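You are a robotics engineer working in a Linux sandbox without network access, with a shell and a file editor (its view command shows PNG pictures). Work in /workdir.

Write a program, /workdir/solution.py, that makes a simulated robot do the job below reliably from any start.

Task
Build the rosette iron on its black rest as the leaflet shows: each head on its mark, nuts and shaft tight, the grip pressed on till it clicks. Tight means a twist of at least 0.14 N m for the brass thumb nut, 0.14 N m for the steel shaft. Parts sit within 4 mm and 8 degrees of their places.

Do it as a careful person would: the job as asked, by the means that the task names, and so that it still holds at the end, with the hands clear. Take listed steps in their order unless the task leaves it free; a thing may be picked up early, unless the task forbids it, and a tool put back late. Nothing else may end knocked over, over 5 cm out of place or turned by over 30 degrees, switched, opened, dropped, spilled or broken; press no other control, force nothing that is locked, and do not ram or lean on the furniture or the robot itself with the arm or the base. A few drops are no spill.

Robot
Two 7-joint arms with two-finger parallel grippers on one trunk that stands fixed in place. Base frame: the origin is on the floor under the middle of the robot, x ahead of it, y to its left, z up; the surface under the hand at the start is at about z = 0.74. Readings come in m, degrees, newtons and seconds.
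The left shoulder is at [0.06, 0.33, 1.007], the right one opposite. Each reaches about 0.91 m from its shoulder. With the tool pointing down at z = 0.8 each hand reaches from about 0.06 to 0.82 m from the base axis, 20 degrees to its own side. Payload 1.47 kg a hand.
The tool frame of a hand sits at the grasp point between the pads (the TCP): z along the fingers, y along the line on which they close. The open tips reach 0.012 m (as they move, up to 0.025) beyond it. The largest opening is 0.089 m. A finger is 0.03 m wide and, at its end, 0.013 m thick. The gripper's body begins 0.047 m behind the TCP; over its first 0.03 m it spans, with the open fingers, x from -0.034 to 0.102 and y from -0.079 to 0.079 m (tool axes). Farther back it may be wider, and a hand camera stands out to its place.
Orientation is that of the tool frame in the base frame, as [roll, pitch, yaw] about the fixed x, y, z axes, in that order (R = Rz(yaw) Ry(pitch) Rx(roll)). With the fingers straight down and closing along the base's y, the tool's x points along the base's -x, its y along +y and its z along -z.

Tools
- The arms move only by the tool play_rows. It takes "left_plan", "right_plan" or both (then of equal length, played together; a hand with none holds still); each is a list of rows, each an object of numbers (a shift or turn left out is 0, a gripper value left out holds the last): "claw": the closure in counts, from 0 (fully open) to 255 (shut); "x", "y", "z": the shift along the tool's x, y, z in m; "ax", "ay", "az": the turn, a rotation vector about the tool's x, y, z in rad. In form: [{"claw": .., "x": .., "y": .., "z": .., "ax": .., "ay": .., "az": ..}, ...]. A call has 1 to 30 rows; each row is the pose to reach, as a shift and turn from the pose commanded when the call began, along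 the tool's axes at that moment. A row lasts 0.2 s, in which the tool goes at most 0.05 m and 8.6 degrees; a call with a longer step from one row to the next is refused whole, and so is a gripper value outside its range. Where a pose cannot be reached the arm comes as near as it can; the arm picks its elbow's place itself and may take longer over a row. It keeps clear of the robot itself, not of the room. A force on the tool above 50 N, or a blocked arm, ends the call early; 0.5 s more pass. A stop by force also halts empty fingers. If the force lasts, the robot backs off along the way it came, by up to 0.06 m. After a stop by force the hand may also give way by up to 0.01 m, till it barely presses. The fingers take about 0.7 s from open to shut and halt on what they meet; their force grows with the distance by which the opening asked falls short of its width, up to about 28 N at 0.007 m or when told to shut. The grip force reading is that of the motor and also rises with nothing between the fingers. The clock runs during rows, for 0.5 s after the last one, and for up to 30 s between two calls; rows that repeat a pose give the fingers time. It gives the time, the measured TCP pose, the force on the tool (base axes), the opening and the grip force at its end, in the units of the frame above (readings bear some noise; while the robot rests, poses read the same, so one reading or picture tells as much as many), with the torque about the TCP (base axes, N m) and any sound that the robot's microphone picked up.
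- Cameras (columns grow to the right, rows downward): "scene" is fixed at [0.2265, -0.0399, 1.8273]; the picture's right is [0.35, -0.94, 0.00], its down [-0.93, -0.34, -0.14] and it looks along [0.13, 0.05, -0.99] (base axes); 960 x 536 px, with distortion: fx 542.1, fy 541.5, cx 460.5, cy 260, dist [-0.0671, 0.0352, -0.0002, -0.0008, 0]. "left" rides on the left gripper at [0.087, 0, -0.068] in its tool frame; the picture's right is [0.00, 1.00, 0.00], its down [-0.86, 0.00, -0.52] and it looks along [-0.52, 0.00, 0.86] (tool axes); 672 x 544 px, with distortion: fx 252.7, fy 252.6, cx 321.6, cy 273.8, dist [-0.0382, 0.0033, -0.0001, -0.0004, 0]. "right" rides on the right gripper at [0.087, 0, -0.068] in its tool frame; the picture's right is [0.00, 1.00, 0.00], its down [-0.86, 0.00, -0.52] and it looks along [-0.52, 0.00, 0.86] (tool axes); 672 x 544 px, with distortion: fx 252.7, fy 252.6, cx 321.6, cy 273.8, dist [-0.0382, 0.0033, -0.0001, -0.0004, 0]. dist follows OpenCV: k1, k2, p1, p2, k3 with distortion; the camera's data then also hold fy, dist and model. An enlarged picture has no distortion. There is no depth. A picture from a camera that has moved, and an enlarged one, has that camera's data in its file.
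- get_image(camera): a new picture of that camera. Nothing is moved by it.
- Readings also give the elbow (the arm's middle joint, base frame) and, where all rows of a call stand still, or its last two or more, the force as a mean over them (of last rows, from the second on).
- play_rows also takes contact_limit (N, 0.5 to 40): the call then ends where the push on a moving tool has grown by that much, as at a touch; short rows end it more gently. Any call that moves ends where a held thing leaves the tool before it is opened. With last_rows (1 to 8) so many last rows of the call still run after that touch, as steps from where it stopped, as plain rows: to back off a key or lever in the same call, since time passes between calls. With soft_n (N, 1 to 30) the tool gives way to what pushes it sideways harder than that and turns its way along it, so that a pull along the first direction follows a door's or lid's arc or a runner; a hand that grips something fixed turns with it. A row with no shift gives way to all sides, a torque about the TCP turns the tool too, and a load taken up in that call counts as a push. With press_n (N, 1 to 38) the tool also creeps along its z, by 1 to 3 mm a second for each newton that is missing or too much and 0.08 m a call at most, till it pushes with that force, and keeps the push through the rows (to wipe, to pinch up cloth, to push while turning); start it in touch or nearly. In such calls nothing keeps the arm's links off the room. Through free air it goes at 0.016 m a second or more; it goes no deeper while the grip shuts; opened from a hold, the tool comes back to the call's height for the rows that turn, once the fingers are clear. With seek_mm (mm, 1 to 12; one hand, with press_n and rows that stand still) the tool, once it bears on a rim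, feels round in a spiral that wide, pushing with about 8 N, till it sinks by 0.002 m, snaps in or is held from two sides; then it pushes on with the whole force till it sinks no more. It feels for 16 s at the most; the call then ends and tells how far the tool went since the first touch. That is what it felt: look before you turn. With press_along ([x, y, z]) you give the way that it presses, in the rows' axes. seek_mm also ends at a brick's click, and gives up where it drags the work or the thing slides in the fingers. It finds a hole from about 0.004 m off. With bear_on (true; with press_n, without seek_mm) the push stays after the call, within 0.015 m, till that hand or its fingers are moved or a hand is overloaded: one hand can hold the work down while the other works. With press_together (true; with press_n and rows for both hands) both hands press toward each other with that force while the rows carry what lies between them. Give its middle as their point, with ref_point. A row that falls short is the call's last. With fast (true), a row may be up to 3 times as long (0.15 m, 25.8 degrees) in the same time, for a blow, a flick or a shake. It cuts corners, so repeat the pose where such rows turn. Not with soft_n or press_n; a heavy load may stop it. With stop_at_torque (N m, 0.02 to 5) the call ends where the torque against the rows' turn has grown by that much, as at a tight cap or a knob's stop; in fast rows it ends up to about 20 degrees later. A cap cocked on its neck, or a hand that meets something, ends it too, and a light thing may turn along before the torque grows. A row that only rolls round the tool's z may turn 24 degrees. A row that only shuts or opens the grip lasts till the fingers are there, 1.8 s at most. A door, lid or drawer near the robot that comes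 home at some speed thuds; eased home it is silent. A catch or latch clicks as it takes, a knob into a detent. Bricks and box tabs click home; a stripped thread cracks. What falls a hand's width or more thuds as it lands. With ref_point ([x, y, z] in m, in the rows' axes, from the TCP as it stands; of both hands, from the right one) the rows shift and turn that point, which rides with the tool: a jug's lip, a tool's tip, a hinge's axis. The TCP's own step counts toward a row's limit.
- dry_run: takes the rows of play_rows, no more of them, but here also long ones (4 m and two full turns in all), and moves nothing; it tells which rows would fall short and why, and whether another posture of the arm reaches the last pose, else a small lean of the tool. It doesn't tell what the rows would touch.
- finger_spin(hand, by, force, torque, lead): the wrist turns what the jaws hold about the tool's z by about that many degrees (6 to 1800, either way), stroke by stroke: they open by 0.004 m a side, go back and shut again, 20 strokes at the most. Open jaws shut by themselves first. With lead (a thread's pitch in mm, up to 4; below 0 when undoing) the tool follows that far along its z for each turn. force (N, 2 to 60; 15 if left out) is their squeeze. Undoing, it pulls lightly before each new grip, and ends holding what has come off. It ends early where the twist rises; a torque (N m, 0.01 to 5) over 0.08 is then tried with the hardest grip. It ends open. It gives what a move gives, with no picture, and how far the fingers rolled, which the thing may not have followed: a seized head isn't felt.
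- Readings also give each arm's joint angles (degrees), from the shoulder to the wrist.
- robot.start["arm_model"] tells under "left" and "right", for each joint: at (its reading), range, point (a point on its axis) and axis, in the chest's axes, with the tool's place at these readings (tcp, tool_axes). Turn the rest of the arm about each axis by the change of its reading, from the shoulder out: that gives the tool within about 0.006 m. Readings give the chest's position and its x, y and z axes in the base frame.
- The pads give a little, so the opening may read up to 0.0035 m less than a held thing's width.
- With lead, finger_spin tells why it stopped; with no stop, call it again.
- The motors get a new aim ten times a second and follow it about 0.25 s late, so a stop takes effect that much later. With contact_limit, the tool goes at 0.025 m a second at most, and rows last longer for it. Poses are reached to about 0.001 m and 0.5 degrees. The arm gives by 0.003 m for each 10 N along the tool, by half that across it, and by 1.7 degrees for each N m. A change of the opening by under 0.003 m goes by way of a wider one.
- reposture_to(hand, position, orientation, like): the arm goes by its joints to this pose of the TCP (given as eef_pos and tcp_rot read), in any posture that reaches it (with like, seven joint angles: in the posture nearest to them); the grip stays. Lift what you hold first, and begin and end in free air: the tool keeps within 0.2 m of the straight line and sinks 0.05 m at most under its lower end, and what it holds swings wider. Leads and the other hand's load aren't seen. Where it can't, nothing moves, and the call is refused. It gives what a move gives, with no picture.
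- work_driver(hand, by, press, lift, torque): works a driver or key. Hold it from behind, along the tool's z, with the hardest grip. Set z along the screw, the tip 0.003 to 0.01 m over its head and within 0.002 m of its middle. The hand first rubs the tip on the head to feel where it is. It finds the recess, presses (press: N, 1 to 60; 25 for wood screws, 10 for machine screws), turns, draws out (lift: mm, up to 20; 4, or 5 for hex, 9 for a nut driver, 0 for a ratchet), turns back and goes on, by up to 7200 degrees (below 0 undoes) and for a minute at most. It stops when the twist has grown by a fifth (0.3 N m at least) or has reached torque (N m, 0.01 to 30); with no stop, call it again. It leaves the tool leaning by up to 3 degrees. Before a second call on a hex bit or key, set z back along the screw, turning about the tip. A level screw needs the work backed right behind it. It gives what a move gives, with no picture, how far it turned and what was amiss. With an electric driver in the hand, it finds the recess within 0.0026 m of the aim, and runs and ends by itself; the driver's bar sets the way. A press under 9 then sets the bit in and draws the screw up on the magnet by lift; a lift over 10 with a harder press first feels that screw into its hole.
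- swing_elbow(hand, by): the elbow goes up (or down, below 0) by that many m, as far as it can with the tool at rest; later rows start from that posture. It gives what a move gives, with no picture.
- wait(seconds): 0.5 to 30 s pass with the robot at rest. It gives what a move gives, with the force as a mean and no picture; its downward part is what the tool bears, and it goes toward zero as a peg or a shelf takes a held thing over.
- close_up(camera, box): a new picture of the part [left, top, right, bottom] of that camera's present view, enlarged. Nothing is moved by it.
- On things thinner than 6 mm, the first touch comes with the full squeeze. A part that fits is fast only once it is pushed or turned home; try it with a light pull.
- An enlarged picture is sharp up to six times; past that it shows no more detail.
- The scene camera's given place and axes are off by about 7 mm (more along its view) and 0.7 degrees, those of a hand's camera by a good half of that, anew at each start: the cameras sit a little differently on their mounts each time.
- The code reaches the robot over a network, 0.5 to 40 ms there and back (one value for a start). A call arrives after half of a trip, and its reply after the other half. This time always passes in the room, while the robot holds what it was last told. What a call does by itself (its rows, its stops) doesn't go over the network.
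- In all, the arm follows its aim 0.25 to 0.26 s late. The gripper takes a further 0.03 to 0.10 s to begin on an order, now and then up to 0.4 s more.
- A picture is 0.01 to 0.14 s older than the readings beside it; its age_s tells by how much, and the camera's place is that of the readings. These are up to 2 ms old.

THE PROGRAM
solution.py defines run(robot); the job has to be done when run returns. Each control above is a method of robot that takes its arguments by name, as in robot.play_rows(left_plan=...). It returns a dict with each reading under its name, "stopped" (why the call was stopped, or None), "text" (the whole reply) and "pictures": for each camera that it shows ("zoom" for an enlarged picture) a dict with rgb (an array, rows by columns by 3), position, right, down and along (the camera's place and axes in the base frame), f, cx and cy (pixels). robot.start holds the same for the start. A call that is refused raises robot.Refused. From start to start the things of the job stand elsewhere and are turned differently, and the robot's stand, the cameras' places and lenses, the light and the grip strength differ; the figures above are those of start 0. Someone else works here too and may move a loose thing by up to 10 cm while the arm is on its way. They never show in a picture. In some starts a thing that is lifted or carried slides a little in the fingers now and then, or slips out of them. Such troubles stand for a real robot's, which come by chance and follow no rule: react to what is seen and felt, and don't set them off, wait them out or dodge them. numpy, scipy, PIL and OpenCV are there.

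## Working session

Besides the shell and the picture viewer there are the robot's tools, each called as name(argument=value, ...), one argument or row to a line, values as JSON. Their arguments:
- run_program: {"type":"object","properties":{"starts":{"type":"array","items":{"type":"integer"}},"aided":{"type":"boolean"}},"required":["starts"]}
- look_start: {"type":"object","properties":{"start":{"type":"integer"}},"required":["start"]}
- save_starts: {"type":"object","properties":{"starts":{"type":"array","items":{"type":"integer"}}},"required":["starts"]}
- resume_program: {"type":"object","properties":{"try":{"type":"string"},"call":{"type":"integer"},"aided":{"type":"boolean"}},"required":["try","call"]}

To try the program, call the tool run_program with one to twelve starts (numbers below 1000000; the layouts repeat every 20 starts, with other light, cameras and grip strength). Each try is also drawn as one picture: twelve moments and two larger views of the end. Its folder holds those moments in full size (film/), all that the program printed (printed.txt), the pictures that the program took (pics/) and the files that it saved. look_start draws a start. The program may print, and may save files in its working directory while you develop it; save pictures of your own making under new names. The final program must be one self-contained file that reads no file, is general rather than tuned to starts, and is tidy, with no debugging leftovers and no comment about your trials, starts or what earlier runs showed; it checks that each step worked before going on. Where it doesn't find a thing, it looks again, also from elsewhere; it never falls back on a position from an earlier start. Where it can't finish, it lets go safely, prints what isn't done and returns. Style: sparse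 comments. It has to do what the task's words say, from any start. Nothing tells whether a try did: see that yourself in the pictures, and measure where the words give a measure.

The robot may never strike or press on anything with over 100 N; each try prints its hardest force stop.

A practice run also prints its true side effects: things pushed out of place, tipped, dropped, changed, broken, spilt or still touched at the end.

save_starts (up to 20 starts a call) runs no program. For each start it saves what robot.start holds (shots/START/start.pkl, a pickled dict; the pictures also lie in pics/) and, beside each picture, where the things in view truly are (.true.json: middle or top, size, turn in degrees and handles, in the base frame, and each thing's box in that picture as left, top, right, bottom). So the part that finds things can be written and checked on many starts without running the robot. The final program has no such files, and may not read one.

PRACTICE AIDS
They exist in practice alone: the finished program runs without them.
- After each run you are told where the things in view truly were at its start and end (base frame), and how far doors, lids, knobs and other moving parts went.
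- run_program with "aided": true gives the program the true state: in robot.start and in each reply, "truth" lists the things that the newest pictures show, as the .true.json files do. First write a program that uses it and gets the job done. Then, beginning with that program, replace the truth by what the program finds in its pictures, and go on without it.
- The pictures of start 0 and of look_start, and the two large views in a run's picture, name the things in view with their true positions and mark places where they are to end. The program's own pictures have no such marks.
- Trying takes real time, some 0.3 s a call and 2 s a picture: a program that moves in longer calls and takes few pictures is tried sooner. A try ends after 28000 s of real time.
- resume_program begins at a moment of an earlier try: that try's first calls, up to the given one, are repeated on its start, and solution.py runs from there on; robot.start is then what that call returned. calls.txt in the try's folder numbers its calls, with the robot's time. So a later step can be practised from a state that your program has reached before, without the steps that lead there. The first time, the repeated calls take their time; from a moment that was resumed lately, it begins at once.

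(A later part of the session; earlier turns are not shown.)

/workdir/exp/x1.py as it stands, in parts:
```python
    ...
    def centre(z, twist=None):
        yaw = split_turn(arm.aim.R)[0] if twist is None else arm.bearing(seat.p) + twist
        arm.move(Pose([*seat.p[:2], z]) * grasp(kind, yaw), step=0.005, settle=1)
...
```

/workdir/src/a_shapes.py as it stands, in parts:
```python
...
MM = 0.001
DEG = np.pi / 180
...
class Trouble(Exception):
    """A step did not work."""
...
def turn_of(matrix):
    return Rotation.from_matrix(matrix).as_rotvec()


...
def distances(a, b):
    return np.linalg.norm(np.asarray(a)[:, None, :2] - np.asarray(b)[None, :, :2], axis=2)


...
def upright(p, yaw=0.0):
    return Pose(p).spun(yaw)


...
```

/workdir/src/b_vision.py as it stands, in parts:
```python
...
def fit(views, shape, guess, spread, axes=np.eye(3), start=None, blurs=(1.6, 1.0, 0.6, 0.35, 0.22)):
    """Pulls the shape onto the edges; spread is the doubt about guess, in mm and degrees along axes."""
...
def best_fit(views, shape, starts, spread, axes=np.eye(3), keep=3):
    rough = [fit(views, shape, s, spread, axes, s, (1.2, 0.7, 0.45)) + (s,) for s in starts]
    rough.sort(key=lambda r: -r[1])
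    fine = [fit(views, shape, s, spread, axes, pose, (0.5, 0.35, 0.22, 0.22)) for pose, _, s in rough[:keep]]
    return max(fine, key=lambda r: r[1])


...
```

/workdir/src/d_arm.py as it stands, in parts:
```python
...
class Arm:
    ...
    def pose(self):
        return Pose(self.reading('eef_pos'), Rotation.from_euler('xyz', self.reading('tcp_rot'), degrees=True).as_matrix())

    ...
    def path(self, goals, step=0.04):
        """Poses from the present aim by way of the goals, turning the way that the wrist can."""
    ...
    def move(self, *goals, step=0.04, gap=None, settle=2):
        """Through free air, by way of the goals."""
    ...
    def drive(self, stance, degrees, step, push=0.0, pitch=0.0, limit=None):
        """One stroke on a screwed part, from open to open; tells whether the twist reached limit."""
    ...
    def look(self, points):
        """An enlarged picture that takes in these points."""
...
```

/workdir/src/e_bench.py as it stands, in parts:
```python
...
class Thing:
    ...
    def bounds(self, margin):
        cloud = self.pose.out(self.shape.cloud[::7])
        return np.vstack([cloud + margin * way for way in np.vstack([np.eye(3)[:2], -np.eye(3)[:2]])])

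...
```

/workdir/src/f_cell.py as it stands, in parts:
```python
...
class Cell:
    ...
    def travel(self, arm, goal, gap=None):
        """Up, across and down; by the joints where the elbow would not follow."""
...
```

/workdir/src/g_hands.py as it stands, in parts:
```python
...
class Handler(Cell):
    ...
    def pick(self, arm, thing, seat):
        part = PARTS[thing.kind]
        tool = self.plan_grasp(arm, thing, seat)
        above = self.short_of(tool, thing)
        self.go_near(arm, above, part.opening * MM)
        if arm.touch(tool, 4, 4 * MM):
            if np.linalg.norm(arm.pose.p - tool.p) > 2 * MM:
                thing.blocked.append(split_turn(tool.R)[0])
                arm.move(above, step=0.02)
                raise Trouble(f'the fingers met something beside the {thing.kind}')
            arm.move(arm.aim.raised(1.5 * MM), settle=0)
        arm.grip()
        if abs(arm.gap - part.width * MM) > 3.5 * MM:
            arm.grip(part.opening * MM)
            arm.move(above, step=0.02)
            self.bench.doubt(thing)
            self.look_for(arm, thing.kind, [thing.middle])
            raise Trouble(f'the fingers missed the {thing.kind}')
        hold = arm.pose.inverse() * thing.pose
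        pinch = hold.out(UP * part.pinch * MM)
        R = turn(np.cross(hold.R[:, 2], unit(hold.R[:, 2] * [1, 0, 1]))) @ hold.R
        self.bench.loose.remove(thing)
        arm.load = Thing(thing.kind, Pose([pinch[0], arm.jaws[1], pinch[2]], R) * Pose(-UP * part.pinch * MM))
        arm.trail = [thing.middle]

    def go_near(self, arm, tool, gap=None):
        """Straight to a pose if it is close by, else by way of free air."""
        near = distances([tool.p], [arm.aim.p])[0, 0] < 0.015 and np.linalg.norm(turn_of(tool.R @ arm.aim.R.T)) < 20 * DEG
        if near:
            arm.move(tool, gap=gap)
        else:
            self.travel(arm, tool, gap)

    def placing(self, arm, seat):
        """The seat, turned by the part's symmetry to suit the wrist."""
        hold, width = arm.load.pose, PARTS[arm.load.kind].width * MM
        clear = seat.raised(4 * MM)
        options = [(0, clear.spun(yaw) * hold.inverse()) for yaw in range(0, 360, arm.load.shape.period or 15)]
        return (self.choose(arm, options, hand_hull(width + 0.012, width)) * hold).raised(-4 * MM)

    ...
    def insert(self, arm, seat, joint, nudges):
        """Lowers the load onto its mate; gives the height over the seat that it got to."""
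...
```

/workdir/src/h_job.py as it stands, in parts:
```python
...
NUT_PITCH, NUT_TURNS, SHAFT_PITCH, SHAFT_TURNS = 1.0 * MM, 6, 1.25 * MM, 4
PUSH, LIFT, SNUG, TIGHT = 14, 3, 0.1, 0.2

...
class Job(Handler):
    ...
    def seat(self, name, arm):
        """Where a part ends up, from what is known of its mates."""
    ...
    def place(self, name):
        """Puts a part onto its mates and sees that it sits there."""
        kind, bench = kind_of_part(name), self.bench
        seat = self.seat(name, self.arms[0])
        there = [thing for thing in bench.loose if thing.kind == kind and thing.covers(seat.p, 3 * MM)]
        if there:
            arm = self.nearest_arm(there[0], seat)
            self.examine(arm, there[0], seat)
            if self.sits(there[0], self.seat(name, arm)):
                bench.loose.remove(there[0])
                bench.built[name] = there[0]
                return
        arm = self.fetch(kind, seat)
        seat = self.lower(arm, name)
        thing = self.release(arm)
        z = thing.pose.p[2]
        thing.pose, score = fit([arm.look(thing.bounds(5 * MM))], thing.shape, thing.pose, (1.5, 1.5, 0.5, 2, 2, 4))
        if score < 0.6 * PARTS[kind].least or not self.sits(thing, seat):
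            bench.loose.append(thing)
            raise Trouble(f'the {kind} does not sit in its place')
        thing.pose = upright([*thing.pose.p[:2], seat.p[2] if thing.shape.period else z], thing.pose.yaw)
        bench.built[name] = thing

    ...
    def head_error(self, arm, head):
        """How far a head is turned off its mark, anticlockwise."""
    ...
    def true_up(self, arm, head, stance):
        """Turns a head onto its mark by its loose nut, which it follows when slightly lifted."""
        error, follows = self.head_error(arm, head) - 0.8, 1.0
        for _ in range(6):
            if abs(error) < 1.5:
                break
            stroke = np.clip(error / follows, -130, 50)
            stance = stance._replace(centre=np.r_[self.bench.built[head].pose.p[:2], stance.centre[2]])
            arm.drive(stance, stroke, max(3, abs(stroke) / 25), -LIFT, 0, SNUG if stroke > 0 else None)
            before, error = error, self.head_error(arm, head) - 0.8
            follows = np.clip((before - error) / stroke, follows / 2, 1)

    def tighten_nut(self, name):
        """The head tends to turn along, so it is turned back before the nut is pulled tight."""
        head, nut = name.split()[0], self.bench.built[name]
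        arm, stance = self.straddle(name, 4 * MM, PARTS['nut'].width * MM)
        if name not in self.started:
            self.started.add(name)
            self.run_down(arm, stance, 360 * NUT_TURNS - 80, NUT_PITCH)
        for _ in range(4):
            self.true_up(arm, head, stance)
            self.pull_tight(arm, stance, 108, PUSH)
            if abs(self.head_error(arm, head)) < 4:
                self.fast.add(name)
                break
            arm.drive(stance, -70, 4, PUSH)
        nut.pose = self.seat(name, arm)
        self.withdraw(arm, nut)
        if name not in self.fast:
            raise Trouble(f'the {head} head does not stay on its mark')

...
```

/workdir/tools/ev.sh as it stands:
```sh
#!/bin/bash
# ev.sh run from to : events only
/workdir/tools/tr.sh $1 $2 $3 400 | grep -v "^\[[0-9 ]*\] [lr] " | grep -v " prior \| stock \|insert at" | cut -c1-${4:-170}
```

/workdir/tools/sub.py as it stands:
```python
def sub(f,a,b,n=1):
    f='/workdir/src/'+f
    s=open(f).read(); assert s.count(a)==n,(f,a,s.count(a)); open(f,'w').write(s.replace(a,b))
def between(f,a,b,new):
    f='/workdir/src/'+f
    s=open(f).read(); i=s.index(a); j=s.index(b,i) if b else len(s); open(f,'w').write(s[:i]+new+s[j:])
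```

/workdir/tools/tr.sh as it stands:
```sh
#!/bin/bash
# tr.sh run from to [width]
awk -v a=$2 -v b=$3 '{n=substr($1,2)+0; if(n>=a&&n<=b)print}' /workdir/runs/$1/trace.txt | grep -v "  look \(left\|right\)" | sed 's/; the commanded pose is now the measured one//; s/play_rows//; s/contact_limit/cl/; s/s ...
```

```bash
cd /workdir; for s in 46 25 47 48; do echo "== $s"; grep -h "HEAD" runs/019_start$s/trace.txt | sed 's/.*HEAD//' | awk '{if($1!=p)printf "\n%s:", $1; p=$1; printf " %s", $3}'; echo;  grep -h "CURVE" runs/019_start$s/trace.txt | sed "s/[(),']//g" | cut -c1-100; grep "inserted grip" -B1 runs/019_start$s/trace.txt | cut -c1-250; done; tools/ev.sh 019_start25 518 552; tools/tr.sh 019_start47 152 162
```

```text
== 46

star: -17.7 -14.9 -3.6 -1.8 4.7 -4.0 -0.5 -3.1
flower: -11.7 -8.6 -2.3 4.6 2.5 -0.7 -0.3
heart: -1.4 0.7 0.8
wheel: -2.9 -2.7 -1.7 8.2 2.2 2.2
[426 906]   CURVE down [cross 179.0 shaft -45.0]
[429 911]   CURVE back [cross 180.0 shaft -45.0]
[432 914]   CURVE stem 0.05 True 1.1 [cross 180.0 shaft -45.0]
[435 916]   CURVE stem 0.05 True 0.5 [cross 180.0 shaft -45.0]
[438 921]   CURVE stem 0.07 True 4.4 [cross 180.0 shaft -45.0]
[441 924]   CURVE stem 0.09 True 1.6 [cross 180.0 shaft -45.0]
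[444 927]   CURVE stem 0.11 True 1.6 [cross 180.0 shaft -45.0]
[447 930]   CURVE stem 0.13 True 1.4 [cross 180.0 shaft -45.0]
[450 933]   CURVE stem 0.15 True 1.3 [cross 180.0 shaft -45.0]
[459 953]   CURVE foot 0.14 True [cross 180.0 shaft -46.0]
[462 956]   CURVE foot 0.17 True [cross 180.0 shaft -48.0]
[465 960]   CURVE foot 0.2 True [cross 179.0 shaft -56.0]
[469 964]   CURVE foot 0.2 True [cross 179.0 shaft -56.0]
[473 969]   CURVE foot 0.23 True [cross 179.0 shaft -56.0]
[477 973]   CURVE foot 0.26 True [cross 179.0 shaft -56.0]
[521 1067]      l play_rows 20 {'contact_limit': 3} [400.9 -11.7 936.8] [179.8, 0.4, -44.9] F [0.4, 1.1, -1.4] Mz 0.03 gap 0.0254 q [32, 4, 13, 117, -1, 59, 1] heard: snap | stopped in row 19 (left hand): TOUCH got
[521 1067]   inserted grip -0.3
== 25

star: -10.8 1.3 0.3
flower: -2.1 0.6 1.6
heart: -2.6 0.2 0.5
wheel: -2.6 -2.2 2.7 1.8 1.7
[442 884]   CURVE down [cross -179.0 shaft -51.0]
[445 888]   CURVE back [cross -179.0 shaft -51.0]
[448 891]   CURVE stem 0.05 True 0.5 [cross -179.0 shaft -51.0]
[451 894]   CURVE stem 0.05 True 0.4 [cross -179.0 shaft -51.0]
[454 896]   CURVE stem 0.07 True 0.6 [cross -179.0 shaft -51.0]
[457 902]   CURVE stem 0.09 True 10.9 [cross -180.0 shaft -51.0]
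[460 905]   CURVE stem 0.11 True 1.6 [cross -180.0 shaft -51.0]
[463 908]   CURVE stem 0.13 True 2.6 [cross -180.0 shaft -51.0]
[466 912]   CURVE stem 0.15 True 1.1 [cross -180.0 shaft -51.0]
[475 930]   CURVE foot 0.14 True [cross 180.0 shaft -53.0]
[478 933]   CURVE foot 0.17 True [cross 180.0 shaft -54.0]
[481 936]   CURVE foot 0.2 True [cross 180.0 shaft -56.0]
[484 939]   CURVE foot 0.2 True [cross 179.0 shaft -58.0]
[487 943]   CURVE foot 0.23 True [cross 179.0 shaft -62.0]
[490 951]   CURVE foot 0.26 True [cross 179.0 shaft -62.0]
[523 1010]      r play_rows 1  [399.6 140.3 984. ] [-179.6, 1.3, -15.3] F [0.2, 0.7, -0.7] Mz 0.02 gap 0.0261 q [36, 22, 23, 86, -8, 73, 74] 
[523 1010]   inserted grip 44.4
--
[533 1026]      r play_rows 27 {'contact_limit': 3} [401.3 139.5 952.5] [-179.5, 1.4, -15.3] F [-1.3, -1.1, 0.4] Mz -0.02 gap 0.0261 q [35, 24, 22, 90, -8, 68, 74] stopped in row 18 (right hand): TOUCH got
[533 1026]   inserted grip 15.3
== 47

flower: -13.3 -2.1 -1.2 -0.8 -0.2 2.9
star: -17.3 -0.8 0.6 0.9
wheel: -4.2 -2.1 0.3 -2.4
heart: -1.7 -1.8 -0.2 -0.5
[435 867]   CURVE down [cross 1.0 shaft -49.0]
[438 871]   CURVE back [cross 1.0 shaft -49.0]
[441 874]   CURVE stem 0.05 True 0.7 [cross 1.0 shaft -48.0]
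[444 877]   CURVE stem 0.05 True 0.4 [cross 1.0 shaft -48.0]
[447 882]   CURVE stem 0.07 True 7.6 [cross 1.0 shaft -48.0]
[450 885]   CURVE stem 0.09 True 1.6 [cross 1.0 shaft -48.0]
[453 888]   CURVE stem 0.11 True 1.5 [cross 1.0 shaft -48.0]
[456 891]   CURVE stem 0.13 True 1.7 [cross 1.0 shaft -48.0]
[459 894]   CURVE stem 0.15 True 2.6 [cross 1.0 shaft -49.0]
[468 915]   CURVE foot 0.14 True [cross 1.0 shaft -49.0]
[471 918]   CURVE foot 0.17 True [cross 1.0 shaft -51.0]
[474 921]   CURVE foot 0.2 True [cross 1.0 shaft -53.0]
[477 924]   CURVE foot 0.2 True [cross 1.0 shaft -55.0]
[481 928]   CURVE foot 0.23 True [cross 1.0 shaft -55.0]
[485 934]   CURVE foot 0.26 True [cross 0.0 shaft -60.0]
[514 994]      r play_rows 21 {'contact_limit': 3} [500.6 -10.4 938.4] [179.7, 0.6, -15.0] F [1.6, -0.2, -2.1] Mz -0.02 gap 0.0265 q [51, 17, -17, 101, 6, 64, 47] heard: snap | stopped in row 20 (right hand): TOUCH got
[514 994]   inserted grip 1.6
== 48

flower: -2.7 0.7 -2.7
star: -1.6 0.4 0.0
wheel: -2.9 0.7 0.1
heart: -4.3 -2.8 0.4 -0.5
[424 886]   CURVE down [cross 90.0 shaft -46.0]
[427 890]   CURVE back [cross 90.0 shaft -46.0]
[430 894]   CURVE stem 0.05 True 3.9 [cross 90.0 shaft -46.0]
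[433 897]   CURVE stem 0.05 True 1.0 [cross 90.0 shaft -46.0]
[436 900]   CURVE stem 0.07 True 0.6 [cross 90.0 shaft -46.0]
[439 903]   CURVE stem 0.09 True 1.8 [cross 90.0 shaft -46.0]
[442 906]   CURVE stem 0.11 True 1.7 [cross 90.0 shaft -46.0]
[445 909]   CURVE stem 0.13 True 2.0 [cross 90.0 shaft -46.0]
[448 918]   CURVE stem 0.15 False 26.0 [cross 90.0 shaft -46.0]
[457 937]   CURVE foot 0.14 True [cross 90.0 shaft -49.0]
[460 941]   CURVE foot 0.17 True [cross 89.0 shaft -52.0]
[463 944]   CURVE foot 0.2 True [cross 89.0 shaft -56.0]
[466 948]   CURVE foot 0.2 True [cross 89.0 shaft -59.0]
[469 951]   CURVE foot 0.23 True [cross 89.0 shaft -61.0]
[473 961]   CURVE foot 0.26 True [cross 89.0 shaft -61.0]
[506 1031]      l play_rows 18 {'contact_limit': 4} [451.1 139.9 938.1] [-179.9, 0.7, 45.1] F [1.6, -1.2, -0.9] Mz 0.0 gap 0.0266 q [-14, -6, 39, 127, 5, 58, 67] heard: snap | stopped in row 18 (left hand): TOUCH got
[506 1031]   inserted grip 1.2
[518 1000] hold grip [ 2.4 0.3 65.1] yaw -30.2 tilt 178.9 score 1.26 ERR [-0.4 0.7 1.1] tyaw 0.0 ttilt 0
[518 1000] locate shaft False [400.7 140. 812.9] yaw -0.0 tilt 0.0 score 0.12 ERR [-0.3 0. -0.1] tyaw -0.0 ttilt 0
[523 1010] inserted grip 44.4
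[526 1011] hold grip [ 2.5 0.3 65.2] yaw -30.2 tilt 178.4 score 1.31 ERR [-1.6 0.8 1.1] tyaw -0.0 ttilt 1
[526 1011] locate shaft False [400.7 140. 812.9] yaw -0.0 tilt 0.0 score 0.11 ERR [-0.3 0. -0.1] tyaw -0.0 ttilt 0
[533 1026] inserted grip 15.3
[536 1029] released grip [402.2 139.5 887.2] yaw 14.9 tilt 0.3 lean 2
[537 1029] sits False grip [ 3.6 -2.5 14.7] yaw -0.1 tilt 1.6 ERR [ 2.9 -0.8 13.5] tyaw -0.0 ttilt 0
[537 1029] TROUBLE the grip on the shaft: the grip does not sit in its place
[537 1029] STEP place grip
[542 1034] measure grip [400.5 140. 875. ] yaw 14.2 tilt 0.0 score 0.48 ERR [-0.5 -0.1 2. ] tyaw -0.0 ttilt 0
[542 1034] sits True grip [-0.3 -0.1 3.1] yaw 14.2 tilt 0.0 ERR [-0.5 -0.1 2. ] tyaw -0.0 ttilt 0
[542 1034] DONE grip cpu 108
[542 1034] STEP press_grip grip
[550 1054] DONE grip cpu 108
[152 253] stock None 0 nut 0.653 -0.288 t0 2.00, nut 0.384 -0.095 t0 2.00, nut 0.373 -0.147 t0 2.00, guard 0.550 -0.343 t1 1.75, nut 0.473 -0.395 t0 2.00, grip 0.432 -0.247 t1 1.58, shaft 0.635 -0.242 t0 1.41
[153 256] l 7 [385.3 -92.4 816.5] [179.8, -0.1, -14.9] F [-0.1, 0.4, -0.4] Mz 0.0 gap 0.0354 q [23, 27, 32, 112, -19, 46, 50] 
[154 257] l 3 [385.3 -92.5 816.7] [179.8, -0.1, -14.9] F [-0.2, -0.4, 0.6] Mz 0.01 gap 0.0354 q [23, 27, 32, 112, -19, 46, 50] 
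[155 258] l 3 [383.7 -95.3 814. ] [-179.7, -0.1, -15.4] F [0.1, 0.5, 0.4] Mz 0.0 gap 0.0354 q [24, 27, 31, 112, -20, 46, 51] 
[156 258] measure nut [383.6 -94.5 739.7] yaw -0.5 tilt 0.0 score 0.38 ERR [ 0.6 -0.5 -0.3] tyaw -0.0 ttilt 0
[157 266] l 21 [384.5 -95.5 814. ] [179.8, 0.0, -135.4] F [-0.8, 0.5, 0.3] Mz 0.01 gap 0.0354 q [7, 36, 51, 110, -35, 52, -59] 
[158 269] l 12 {'cl': 4} [383.5 -95.2 776.4] [179.7, 0.0, -135.4] F [-1.1, 0.2, 0.3] Mz 0.03 gap 0.0354 q [10, 39, 47, 111, -39, 48, -57] stop 12 : TOUCH got
[159 270] l 4 [383.5 -94.8 814.5] [179.8, 0.0, -135.4] F [0.5, 0.4, 0.1] Mz -0.03 gap 0.0354 q [7, 35, 51, 111, -35, 51, -59] 
[159 270] TROUBLE a nut on the flower head: the fingers met something beside the nut
[159 270] STEP place flower nut
[160 272] l 7 [ 400.3 -116.6 952.8] [-179.9, -0.1, -135.0] F [0.8, 0.5, 0.5] Mz 0.02 gap 0.0354 q [7, 29, 57, 95, -25, 70, -66] 
[161 272] stock None 0 nut 0.653 -0.288 t0 2.00, nut 0.372 -0.148 t0 2.00, guard 0.550 -0.343 t1 1.75, nut 0.473 -0.395 t0 2.00, grip 0.432 -0.247 t1 1.58, shaft 0.635 -0.242 t0 1.41, nut 0.374 -0.067 t0 2.00
[162 275] l 7 [ 370.5 -147.4 816.2] [179.8, 0.0, -135.0] F [0.4, 0.1, 0.0] Mz -0.01 gap 0.0354 q [16, 41, 49, 101, -37, 56, -55] 
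```

```bash
cd /workdir && python3 - <<'E'
import sys; sys.path.insert(0,'tools')
from sub import *
sub('h_job.py', "PUSH, LIFT, SNUG, TIGHT = 14, 3, 0.1, 0.2", "PUSH, LIFT, SNUG, TIGHT = 14, 6, 0.1, 0.2")
between('h_job.py', "        error, follows = self.head_error(arm, head) - 0.8, 1.0", "    def tighten_nut", '''        error, follows = self.head_error(arm, head) - 0.8, 1.0
        for _ in range(8):
            if abs(error) < 2.2:
                break
            stroke = np.clip(error / follows, -130, 50)
            stance = stance._replace(centre=np.r_[self.bench.built[head].pose.p[:2], stance.centre[2]])
            arm.drive(stance, stroke, max(3, abs(stroke) / 25), -LIFT, 0, SNUG if stroke > 0 else None)
            before, error = error, self.head_error(arm, head) - 0.8
            follows = np.clip((before - error) / stroke, 0.7 * follows, 1)

''')
sub('h_job.py', """        z = thing.pose.p[2]
        thing.pose, score = fit([arm.look(thing.bounds(5 * MM))], thing.shape, thing.pose, (1.5, 1.5, 0.5, 2, 2, 4))
""", """        view = arm.look(thing.bounds(8 * MM))
        heights = np.arange(thing.pose.p[2], seat.p[2], -2 * MM)[1:] if kind == 'grip' else []
        starts = [thing.pose] + [upright([*seat.p[:2], z]) for z in heights]
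        thing.pose, score = best_fit([view], thing.shape, starts, (1.5, 1.5, 0.5, 2, 2, 4))
""")
sub('h_job.py', "thing.pose = upright([*thing.pose.p[:2], seat.p[2] if thing.shape.period else z], thing.pose.yaw)",
 "thing.pose = upright([*thing.pose.p[:2], (seat if thing.shape.period else thing.pose).p[2]], thing.pose.yaw)")
between('g_hands.py', "    def go_near(self", "    def placing", '''    def go_near(self, arm, tool, gap=None):
        """Straight to a pose if it is close by, else by way of free air; tells whether it was close."""
        near = distances([tool.p], [arm.aim.p])[0, 0] < 0.015 and np.linalg.norm(turn_of(tool.R @ arm.aim.R.T)) < 20 * DEG
        if near:
            arm.move(tool, gap=gap)
        else:
            self.travel(arm, tool, gap)
        return near

''')
sub('g_hands.py', """        self.go_near(arm, above, part.opening * MM)
        if arm.touch""", """        if not self.go_near(arm, above, part.opening * MM):
            if fit([arm.look(thing.bounds(0.012))], thing.shape, thing.pose, (1, 1, 1, 2, 2, 2))[1] < 0.6 * part.least:
                raise Trouble(f'the {thing.kind} has moved')
        if arm.touch""")
E
tools/build.sh exp/slip.py
```

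```text
1969 solution.py
```

run_program(
  starts=[22,43,61,62,64,65],
  aided=true,
)

```text
start 22: the program ran to its end; ended at 1893 s after 798 calls; force stops 0; side effects: none; picture: runs/020_start22/film.png
truly, at the start (base frame, m): star head middle [0.624, 0.121, 0.773], turned 179.0 degrees; heart head middle [0.48, 0.347, 0.778], turned 112.0 degrees; wheel head middle [0.472, 0.196, 0.778], turned -47.0 degrees; flower head middle [0.626, 0.229, 0.773], turned -113.0 degrees; steel cross middle [0.483, -0.293, 0.763], turned -77.0 degrees; copper splash guard middle [0.63, -0.056, 0.745], turned 54.0 degrees; brass thumb nut middle [0.454, 0.116, 0.746], turned -141.0 degrees; brass thumb nut middle [0.527, -0.4, 0.754], turned -41.0 degrees; brass thumb nut middle [0.515, -0.122, 0.746], turned 115.0 degrees; brass thumb nut middle [0.636, -0.358, 0.754], turned -40.0 degrees; steel shaft middle [0.587, -0.256, 0.799], turned -77.0 degrees; wooden grip middle [0.595, 0.034, 0.782], turned -45.0 degrees; green silicone mat middle [0.461, 0.263, 0.742], turned -90.0 degrees; black iron rest middle [0.45, -0.01, 0.746], turned -90.0 degrees; green drying board middle [0.492, -0.291, 0.759], turned -77.0 degrees; yellow mould pin middle [0.546, -0.505, 0.78], turned -90.0 degrees
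truly, at the end (base frame, m): star head middle [0.409, 0.029, 0.782], turned 126.0 degrees; heart head middle [0.406, -0.048, 0.782], turned -91.0 degrees; wheel head middle [0.491, -0.049, 0.782], turned -92.0 degrees; flower head middle [0.49, 0.03, 0.782], turned -90.0 degrees; steel cross middle [0.451, -0.009, 0.81], turned -89.0 degrees; copper splash guard middle [0.451, -0.01, 0.866], turned -87.0 degrees; brass thumb nut middle [0.49, 0.03, 0.805], turned -174.0 degrees; brass thumb nut middle [0.491, -0.049, 0.805], turned -30.0 degrees; brass thumb nut middle [0.411, 0.031, 0.805], turned 109.0 degrees; brass thumb nut middle [0.411, -0.048, 0.805], turned -14.0 degrees; steel shaft middle [0.451, -0.009, 0.864], turned -22.0 degrees; wooden grip middle [0.451, -0.009, 0.914], turned -71.0 degrees; short mould wall middle [0.472, -0.525, 0.779], turned -90.0 degrees; yellow mould pin middle [0.546, -0.505, 0.78], turned -90.0 degrees; long mould wall middle [0.42, -0.58, 0.779], turned -90.0 degrees; yellow mould pin middle [0.546, -0.555, 0.78], turned -90.0 degrees
[72] the wheel head on its mark: the wheel is not where it was
[101] the star head on its mark: the star slipped (made)
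[120] the star head on its mark: the star is not where it was
[349] the heart head on its mark: the heart slipped (made)
[686] the guard on the shaft: the guard slipped
[720] the guard on the shaft: the guard slipped (made)
[770] the grip on the shaft: the grip slipped (made)
[798] The iron is built.
[798] t 1892.9 calls 798 cpu 635

start 43: the program ran to its end; ended at 2200 s after 1159 calls; force stops 0; side effects: none; picture: runs/020_start43/film.png
truly, at the start (base frame, m): star head middle [0.466, 0.361, 0.778], turned 46.0 degrees; heart head middle [0.66, 0.415, 0.773], turned -162.0 degrees; wheel head middle [0.492, 0.528, 0.773], turned 123.0 degrees; flower head middle [0.348, 0.302, 0.776], turned 116.0 degrees; steel cross middle [0.475, -0.105, 0.763], turned -90.0 degrees; copper splash guard middle [0.529, -0.269, 0.745], turned 41.0 degrees; brass thumb nut middle [0.372, 0.023, 0.75], turned -178.0 degrees; brass thumb nut middle [0.429, -0.183, 0.754], turned -179.0 degrees; brass thumb nut middle [0.551, -0.185, 0.754], turned -32.0 degrees; brass thumb nut middle [0.667, -0.176, 0.746], turned -91.0 degrees; steel shaft middle [0.585, -0.093, 0.799], turned -90.0 degrees; wooden grip middle [0.587, 0.108, 0.782], turned 126.0 degrees; green drying board middle [0.485, -0.105, 0.759], turned -90.0 degrees; green silicone mat middle [0.486, 0.352, 0.742], turned -102.0 degrees; black iron rest middle [0.45, 0.14, 0.746], turned -90.0 degrees; iron leaflet middle [0.785, 0.112, 0.873], turned -85.0 degrees
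truly, at the end (base frame, m): star head middle [0.409, 0.182, 0.782], turned 55.0 degrees; heart head middle [0.406, 0.101, 0.782], turned -90.0 degrees; wheel head middle [0.49, 0.1, 0.782], turned 90.0 degrees; flower head middle [0.49, 0.181, 0.782], turned 150.0 degrees; steel cross middle [0.451, 0.14, 0.81], turned -90.0 degrees; copper splash guard middle [0.529, -0.269, 0.745], turned 41.0 degrees; brass thumb nut middle [0.411, 0.181, 0.805], turned 161.0 degrees; brass thumb nut middle [0.465, -0.307, 0.746], turned -169.0 degrees; brass thumb nut middle [0.49, 0.181, 0.805], turned -22.0 degrees; brass thumb nut middle [0.635, -0.304, 0.75], turned 92.0 degrees; steel shaft middle [0.593, -0.097, 0.799], turned -90.0 degrees; wooden grip middle [0.587, 0.108, 0.782], turned 126.0 degrees; yellow mould pin middle [0.546, -0.356, 0.78], turned -90.0 degrees; yellow mould pin middle [0.546, -0.405, 0.78], turned -90.0 degrees; short mould wall middle [0.472, -0.375, 0.779], turned -90.0 degrees; blue wall holder middle [0.465, -0.43, 0.758], turned -90.0 degrees
[250] a nut on the flower head: the nut slipped (made)
[405] a nut on the flower head: the nut could not be taken upright
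[475] a nut on the flower head: the nut slipped
[619] a nut on the flower head: the nut could not be taken upright
[673] a nut on the flower head: the nut slipped (made)
[737] a nut on the flower head: the nut slipped
[751] a nut on the flower head: the fingers met something beside the nut
[766] a nut on the flower head: the nut slipped
[876] a nut on the star head: the right hand has no room or reach there
[888] a nut on the star head: the nut slipped
[902] a nut on the star head: the right hand has no room or reach there
[906] a nut on the star head: the nut is not where it was
[978] a nut on the star head: the nut slipped (made)
[1123] a nut on the wheel head: the right hand has no room or reach there
[1127] a nut on the wheel head: the nut is not where it was
[1159] halted
[1159] t 2200.4 calls 1159 cpu 457

start 61: the program ran to its end; ended at 1104 s after 515 calls; force stops 0; side effects: none; picture: runs/020_start61/film.png
truly, at the start (base frame, m): star head middle [0.638, 0.17, 0.773], turned 166.0 degrees; heart head middle [0.433, 0.445, 0.778], turned -95.0 degrees; wheel head middle [0.654, 0.266, 0.773], turned -11.0 degrees; flower head middle [0.635, 0.081, 0.773], turned -178.0 degrees; steel cross middle [0.484, -0.016, 0.763], turned -78.0 degrees; copper splash guard middle [0.474, -0.176, 0.753], turned 112.0 degrees; brass thumb nut middle [0.549, -0.204, 0.754], turned 149.0 degrees; brass thumb nut middle [0.385, 0.142, 0.746], turned 155.0 degrees; brass thumb nut middle [0.796, -0.11, 0.746], turned -91.0 degrees; brass thumb nut middle [0.721, -0.14, 0.746], turned 41.0 degrees; steel shaft middle [0.61, -0.081, 0.799], turned -87.0 degrees; wooden grip middle [0.678, -0.26, 0.782], turned 58.0 degrees; green drying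 board middle [0.511, -0.098, 0.759], turned -87.0 degrees; black iron rest middle [0.5, 0.14, 0.746], turned -90.0 degrees; short mould wall middle [0.522, -0.375, 0.779], turned -90.0 degrees; yellow mould pin middle [0.596, -0.355, 0.78], turned -90.0 degrees
truly, at the end (base frame, m): star head middle [0.458, 0.179, 0.782], turned 126.0 degrees; heart head middle [0.454, 0.101, 0.782], turned -91.0 degrees; wheel head middle [0.541, 0.1, 0.782], turned 0.0 degrees; flower head middle [0.54, 0.179, 0.782], turned -153.0 degrees; steel cross middle [0.501, 0.14, 0.81], turned -90.0 degrees; copper splash guard middle [0.474, -0.177, 0.753], turned 112.0 degrees; brass thumb nut middle [0.46, 0.181, 0.805], turned -179.0 degrees; brass thumb nut middle [0.405, 0.183, 0.75], turned 125.0 degrees; brass thumb nut middle [0.541, 0.1, 0.805], turned -82.0 degrees; brass thumb nut middle [0.54, 0.179, 0.805], turned 6.0 degrees; steel shaft middle [0.61, -0.081, 0.799], turned -87.0 degrees; wooden grip middle [0.678, -0.26, 0.782], turned 58.0 degrees; long mould wall middle [0.42, -0.43, 0.779], turned -90.0 degrees; short mould wall middle [0.522, -0.375, 0.779], turned -90.0 degrees; long mould wall middle [0.47, -0.43, 0.779], turned -90.0 degrees; yellow mould pin middle [0.596, -0.355, 0.78], turned -90.0 degrees
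[105] the star head on its mark: the star slipped (made)
[155] the cross on the studs: the cross slipped (made)
[182] a nut on the flower head: the nut slipped (made)
[189] a nut on the flower head: the left hand has no room or reach there
[326] a nut on the wheel head: the right hand has no room or reach there
[332] a nut on the wheel head: the left hand has no room or reach there
[339] a nut on the wheel head: the right hand has no room or reach there
[414] a nut on the heart head: the left hand has no room or reach there
[423] a nut on the heart head: the right hand has no room or reach there
[429] a nut on the heart head: the left hand has no room or reach there
[436] a nut on the heart head: the right hand has no room or reach there
[448] a nut on the heart head: the left hand has no room or reach there
[456] a nut on the heart head: the right hand has no room or reach there
[463] a nut on the heart head: the left hand has no room or reach there
[470] a nut on the heart head: the right hand has no room or reach there
[476] a nut on the heart head: the left hand has no room or reach there
[483] a nut on the heart head: the right hand has no room or reach there
[490] a nut on the heart head: the left hand has no room or reach there
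[500] a nut on the heart head: the right hand has no room or reach there
[508] a nut on the heart head: the left hand has no room or reach there
[514] a nut on the heart head: the right hand has no room or reach there
[515] Not done: a nut on the heart head; the nut on the heart head tight; the shaft on the cross; the shaft tight; t
[515] t 1103.8 calls 515 cpu 239

start 62: the program ran to its end; ended at 1116 s after 466 calls; force stops 0; side effects: none; picture: runs/020_start62/film.png
truly, at the start (base frame, m): star head middle [0.624, 0.121, 0.773], turned 179.0 degrees; heart head middle [0.48, 0.347, 0.778], turned 112.0 degrees; wheel head middle [0.472, 0.196, 0.778], turned -47.0 degrees; flower head middle [0.626, 0.229, 0.773], turned -113.0 degrees; steel cross middle [0.483, -0.293, 0.763], turned -77.0 degrees; copper splash guard middle [0.63, -0.056, 0.745], turned 54.0 degrees; brass thumb nut middle [0.454, 0.116, 0.746], turned -141.0 degrees; brass thumb nut middle [0.527, -0.4, 0.754], turned -41.0 degrees; brass thumb nut middle [0.515, -0.122, 0.746], turned 115.0 degrees; brass thumb nut middle [0.636, -0.358, 0.754], turned -40.0 degrees; steel shaft middle [0.587, -0.256, 0.799], turned -77.0 degrees; wooden grip middle [0.595, 0.034, 0.782], turned -45.0 degrees; green silicone mat middle [0.461, 0.263, 0.742], turned -90.0 degrees; black iron rest middle [0.45, -0.01, 0.746], turned -90.0 degrees; green drying board middle [0.492, -0.291, 0.759], turned -77.0 degrees; iron leaflet middle [0.815, -0.049, 0.873], turned -100.0 degrees
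truly, at the end (base frame, m): star head middle [0.411, 0.027, 0.782], turned -162.0 degrees; heart head middle [0.406, -0.05, 0.782], turned -91.0 degrees; wheel head middle [0.491, -0.049, 0.782], turned -89.0 degrees; flower head middle [0.49, 0.031, 0.782], turned -29.0 degrees; steel cross middle [0.451, -0.01, 0.81], turned -89.0 degrees; copper splash guard middle [0.63, -0.056, 0.745], turned 54.0 degrees; brass thumb nut middle [0.411, 0.029, 0.805], turned 170.0 degrees; brass thumb nut middle [0.411, -0.05, 0.805], turned -21.0 degrees; brass thumb nut middle [0.491, -0.049, 0.805], turned 128.0 degrees; brass thumb nut middle [0.49, 0.031, 0.805], turned -11.0 degrees; steel shaft middle [0.641, -0.292, 0.753], turned 134.0 degrees; wooden grip middle [0.595, 0.034, 0.782], turned -45.0 degrees; short mould wall middle [0.472, -0.525, 0.779], turned -90.0 degrees; yellow mould pin middle [0.546, -0.505, 0.78], turned -90.0 degrees; long mould wall middle [0.42, -0.58, 0.779], turned -90.0 degrees; yellow mould pin middle [0.546, -0.555, 0.78], turned -90.0 degrees
[115] the cross on the studs: the cross slipped (made)
[200] a nut on the flower head: the nut slipped (made)
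[372] the shaft on the cross: the shaft slipped (made)
[380] the shaft on the cross: the shaft is not where it was
[388] the shaft on the cross: the shaft is not where it was
[397] the shaft on the cross: the shaft is not where it was
[401] the shaft on the cross: the shaft is not where it was
[405] the shaft on the cross: the shaft is not where it was
[413] the shaft on the cross: the shaft is not where it was
[423] the shaft on the cross: the shaft is not where it was
[430] the shaft on the cross: the shaft is not where it was
[438] the shaft on the cross: the shaft is not where it was
[449] the shaft on the cross: the shaft is not where it was
[453] the shaft on the cross: the shaft is not where it was
[457] the shaft on the cross: the shaft is not where it was
[465] the shaft on the cross: the shaft is not where it was
[466] Not done: the shaft on the cross; the shaft tight; the guard on the shaft; the grip on the shaft; the grip pre
[466] t 1116.1 calls 466 cpu 396

start 64: the program ran to its end; ended at 280 s after 187 calls; force stops 0; side effects: none; picture: runs/020_start64/film.png
truly, at the start (base frame, m): star head middle [0.624, 0.196, 0.773], turned 14.0 degrees; heart head middle [0.6, 0.067, 0.773], turned -81.0 degrees; wheel head middle [0.479, 0.279, 0.778], turned 101.0 degrees; flower head middle [0.443, 0.394, 0.773], turned 30.0 degrees; steel cross middle [0.508, -0.29, 0.763], turned 87.0 degrees; copper splash guard middle [0.372, -0.248, 0.753], turned -76.0 degrees; brass thumb nut middle [0.338, -0.112, 0.746], turned 22.0 degrees; brass thumb nut middle [0.631, -0.356, 0.75], turned 91.0 degrees; brass thumb nut middle [0.677, -0.273, 0.746], turned -118.0 degrees; brass thumb nut middle [0.426, -0.407, 0.746], turned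 140.0 degrees; steel shaft middle [0.585, -0.243, 0.799], turned -90.0 degrees; wooden grip middle [0.421, -0.332, 0.79], turned -155.0 degrees; green silicone mat middle [0.443, 0.216, 0.742], turned -91.0 degrees; green drying board middle [0.485, -0.255, 0.759], turned -90.0 degrees; black iron rest middle [0.45, -0.01, 0.746], turned -90.0 degrees
truly, at the end (base frame, m): star head middle [0.561, 0.141, 0.758], turned -168.0 degrees; heart head middle [0.6, 0.067, 0.773], turned -81.0 degrees; wheel head middle [0.491, -0.049, 0.782], turned 90.0 degrees; flower head middle [0.49, 0.031, 0.782], turned 31.0 degrees; steel cross middle [0.508, -0.29, 0.763], turned 87.0 degrees; copper splash guard middle [0.372, -0.248, 0.753], turned -76.0 degrees; brass thumb nut middle [0.338, -0.112, 0.746], turned 22.0 degrees; brass thumb nut middle [0.631, -0.356, 0.75], turned 91.0 degrees; brass thumb nut middle [0.677, -0.273, 0.746], turned -118.0 degrees; brass thumb nut middle [0.426, -0.407, 0.746], turned 140.0 degrees; steel shaft middle [0.585, -0.243, 0.799], turned -90.0 degrees; wooden grip middle [0.421, -0.332, 0.79], turned -155.0 degrees; short mould wall middle [0.472, -0.525, 0.779], turned -90.0 degrees; yellow mould pin middle [0.546, -0.505, 0.78], turned -90.0 degrees; long mould wall middle [0.42, -0.58, 0.779], turned -90.0 degrees; yellow mould pin middle [0.546, -0.555, 0.78], turned -90.0 degrees
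[130] the star head on its mark: the star slipped (made)
[148] the star head on its mark: the left arm did not get through: stopped in row 5 (left hand): the arm was blocked
[157] the star head on its mark: row 5 steps farther than a row can; nothing moved
[158] the star head on its mark: row 5 steps farther than a row can; nothing moved
[159] the star head on its mark: row 5 steps farther than a row can; nothing moved
[160] the star head on its mark: row 5 steps farther than a row can; nothing moved
[161] the star head on its mark: row 5 steps farther than a row can; nothing moved
[162] the star head on its mark: row 5 steps farther than a row can; nothing moved
[163] the star head on its mark: row 5 steps farther than a row can; nothing moved
[164] the star head on its mark: row 5 steps farther than a row can; nothing moved
[165] the star head on its mark: row 5 steps farther than a row can; nothing moved
[166] the star head on its mark: row 5 steps farther than a row can; nothing moved
[167] the star head on its mark: row 5 steps farther than a row can; nothing moved
[168] the star head on its mark: row 5 steps farther than a row can; nothing moved
[173] Not done: the star head on its mark; the heart head on its mark; the cross on the studs; a nut on the flower h
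[173] t 279.6 calls 173 cpu 64

start 65: the program ran to its end; ended at 1072 s after 553 calls; force stops 0; side effects: none; picture: runs/020_start65/film.png
truly, at the start (base frame, m): star head middle [0.547, 0.169, 0.773], turned -99.0 degrees; heart head middle [0.455, 0.345, 0.778], turned 71.0 degrees; wheel head middle [0.579, 0.404, 0.773], turned -1.0 degrees; flower head middle [0.363, 0.539, 0.773], turned -103.0 degrees; steel cross middle [0.573, 0.057, 0.759], turned -169.0 degrees; copper splash guard middle [0.439, -0.112, 0.753], turned 48.0 degrees; brass thumb nut middle [0.631, -0.275, 0.746], turned 37.0 degrees; brass thumb nut middle [0.576, -0.189, 0.754], turned -19.0 degrees; brass thumb nut middle [0.638, -0.112, 0.746], turned 28.0 degrees; brass thumb nut middle [0.361, -0.052, 0.754], turned -86.0 degrees; steel shaft middle [0.552, -0.103, 0.799], turned -91.0 degrees; wooden grip middle [0.266, 0.006, 0.782], turned 81.0 degrees; green drying board middle [0.452, -0.114, 0.759], turned -91.0 degrees; yellow mould pin middle [0.496, -0.355, 0.78], turned -90.0 degrees; short mould wall middle [0.422, -0.375, 0.779], turned -90.0 degrees; black iron rest middle [0.4, 0.14, 0.746], turned -90.0 degrees
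truly, at the end (base frame, m): star head middle [0.362, 0.181, 0.782], turned -91.0 degrees; heart head middle [0.355, 0.102, 0.782], turned -91.0 degrees; wheel head middle [0.44, 0.102, 0.782], turned -45.0 degrees; flower head middle [0.44, 0.18, 0.782], turned -148.0 degrees; steel cross middle [0.401, 0.141, 0.81], turned -179.0 degrees; copper splash guard middle [0.4, 0.141, 0.866], turned 84.0 degrees; brass thumb nut middle [0.44, 0.102, 0.805], turned 65.0 degrees; brass thumb nut middle [0.36, 0.102, 0.805], turned 21.0 degrees; brass thumb nut middle [0.359, 0.181, 0.805], turned 59.0 degrees; brass thumb nut middle [0.44, 0.18, 0.805], turned -73.0 degrees; steel shaft middle [0.401, 0.141, 0.864], turned -48.0 degrees; wooden grip middle [0.401, 0.141, 0.914], turned 98.0 degrees; yellow mould pin middle [0.496, -0.355, 0.78], turned -90.0 degrees; short mould wall middle [0.422, -0.375, 0.779], turned -90.0 degrees; yellow mould pin middle [0.496, -0.405, 0.78], turned -90.0 degrees; yellow mould pin middle [0.496, -0.455, 0.78], turned -90.0 degrees
[75] the flower head on its mark: the flower slipped (made)
[410] the shaft on the cross: the shaft slipped (made)
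[474] the guard on the shaft: the guard slipped (made)
[511] the grip on the shaft: the grip slipped (made)
[553] The iron is built.
[553] t 1071.7 calls 553 cpu 106
```

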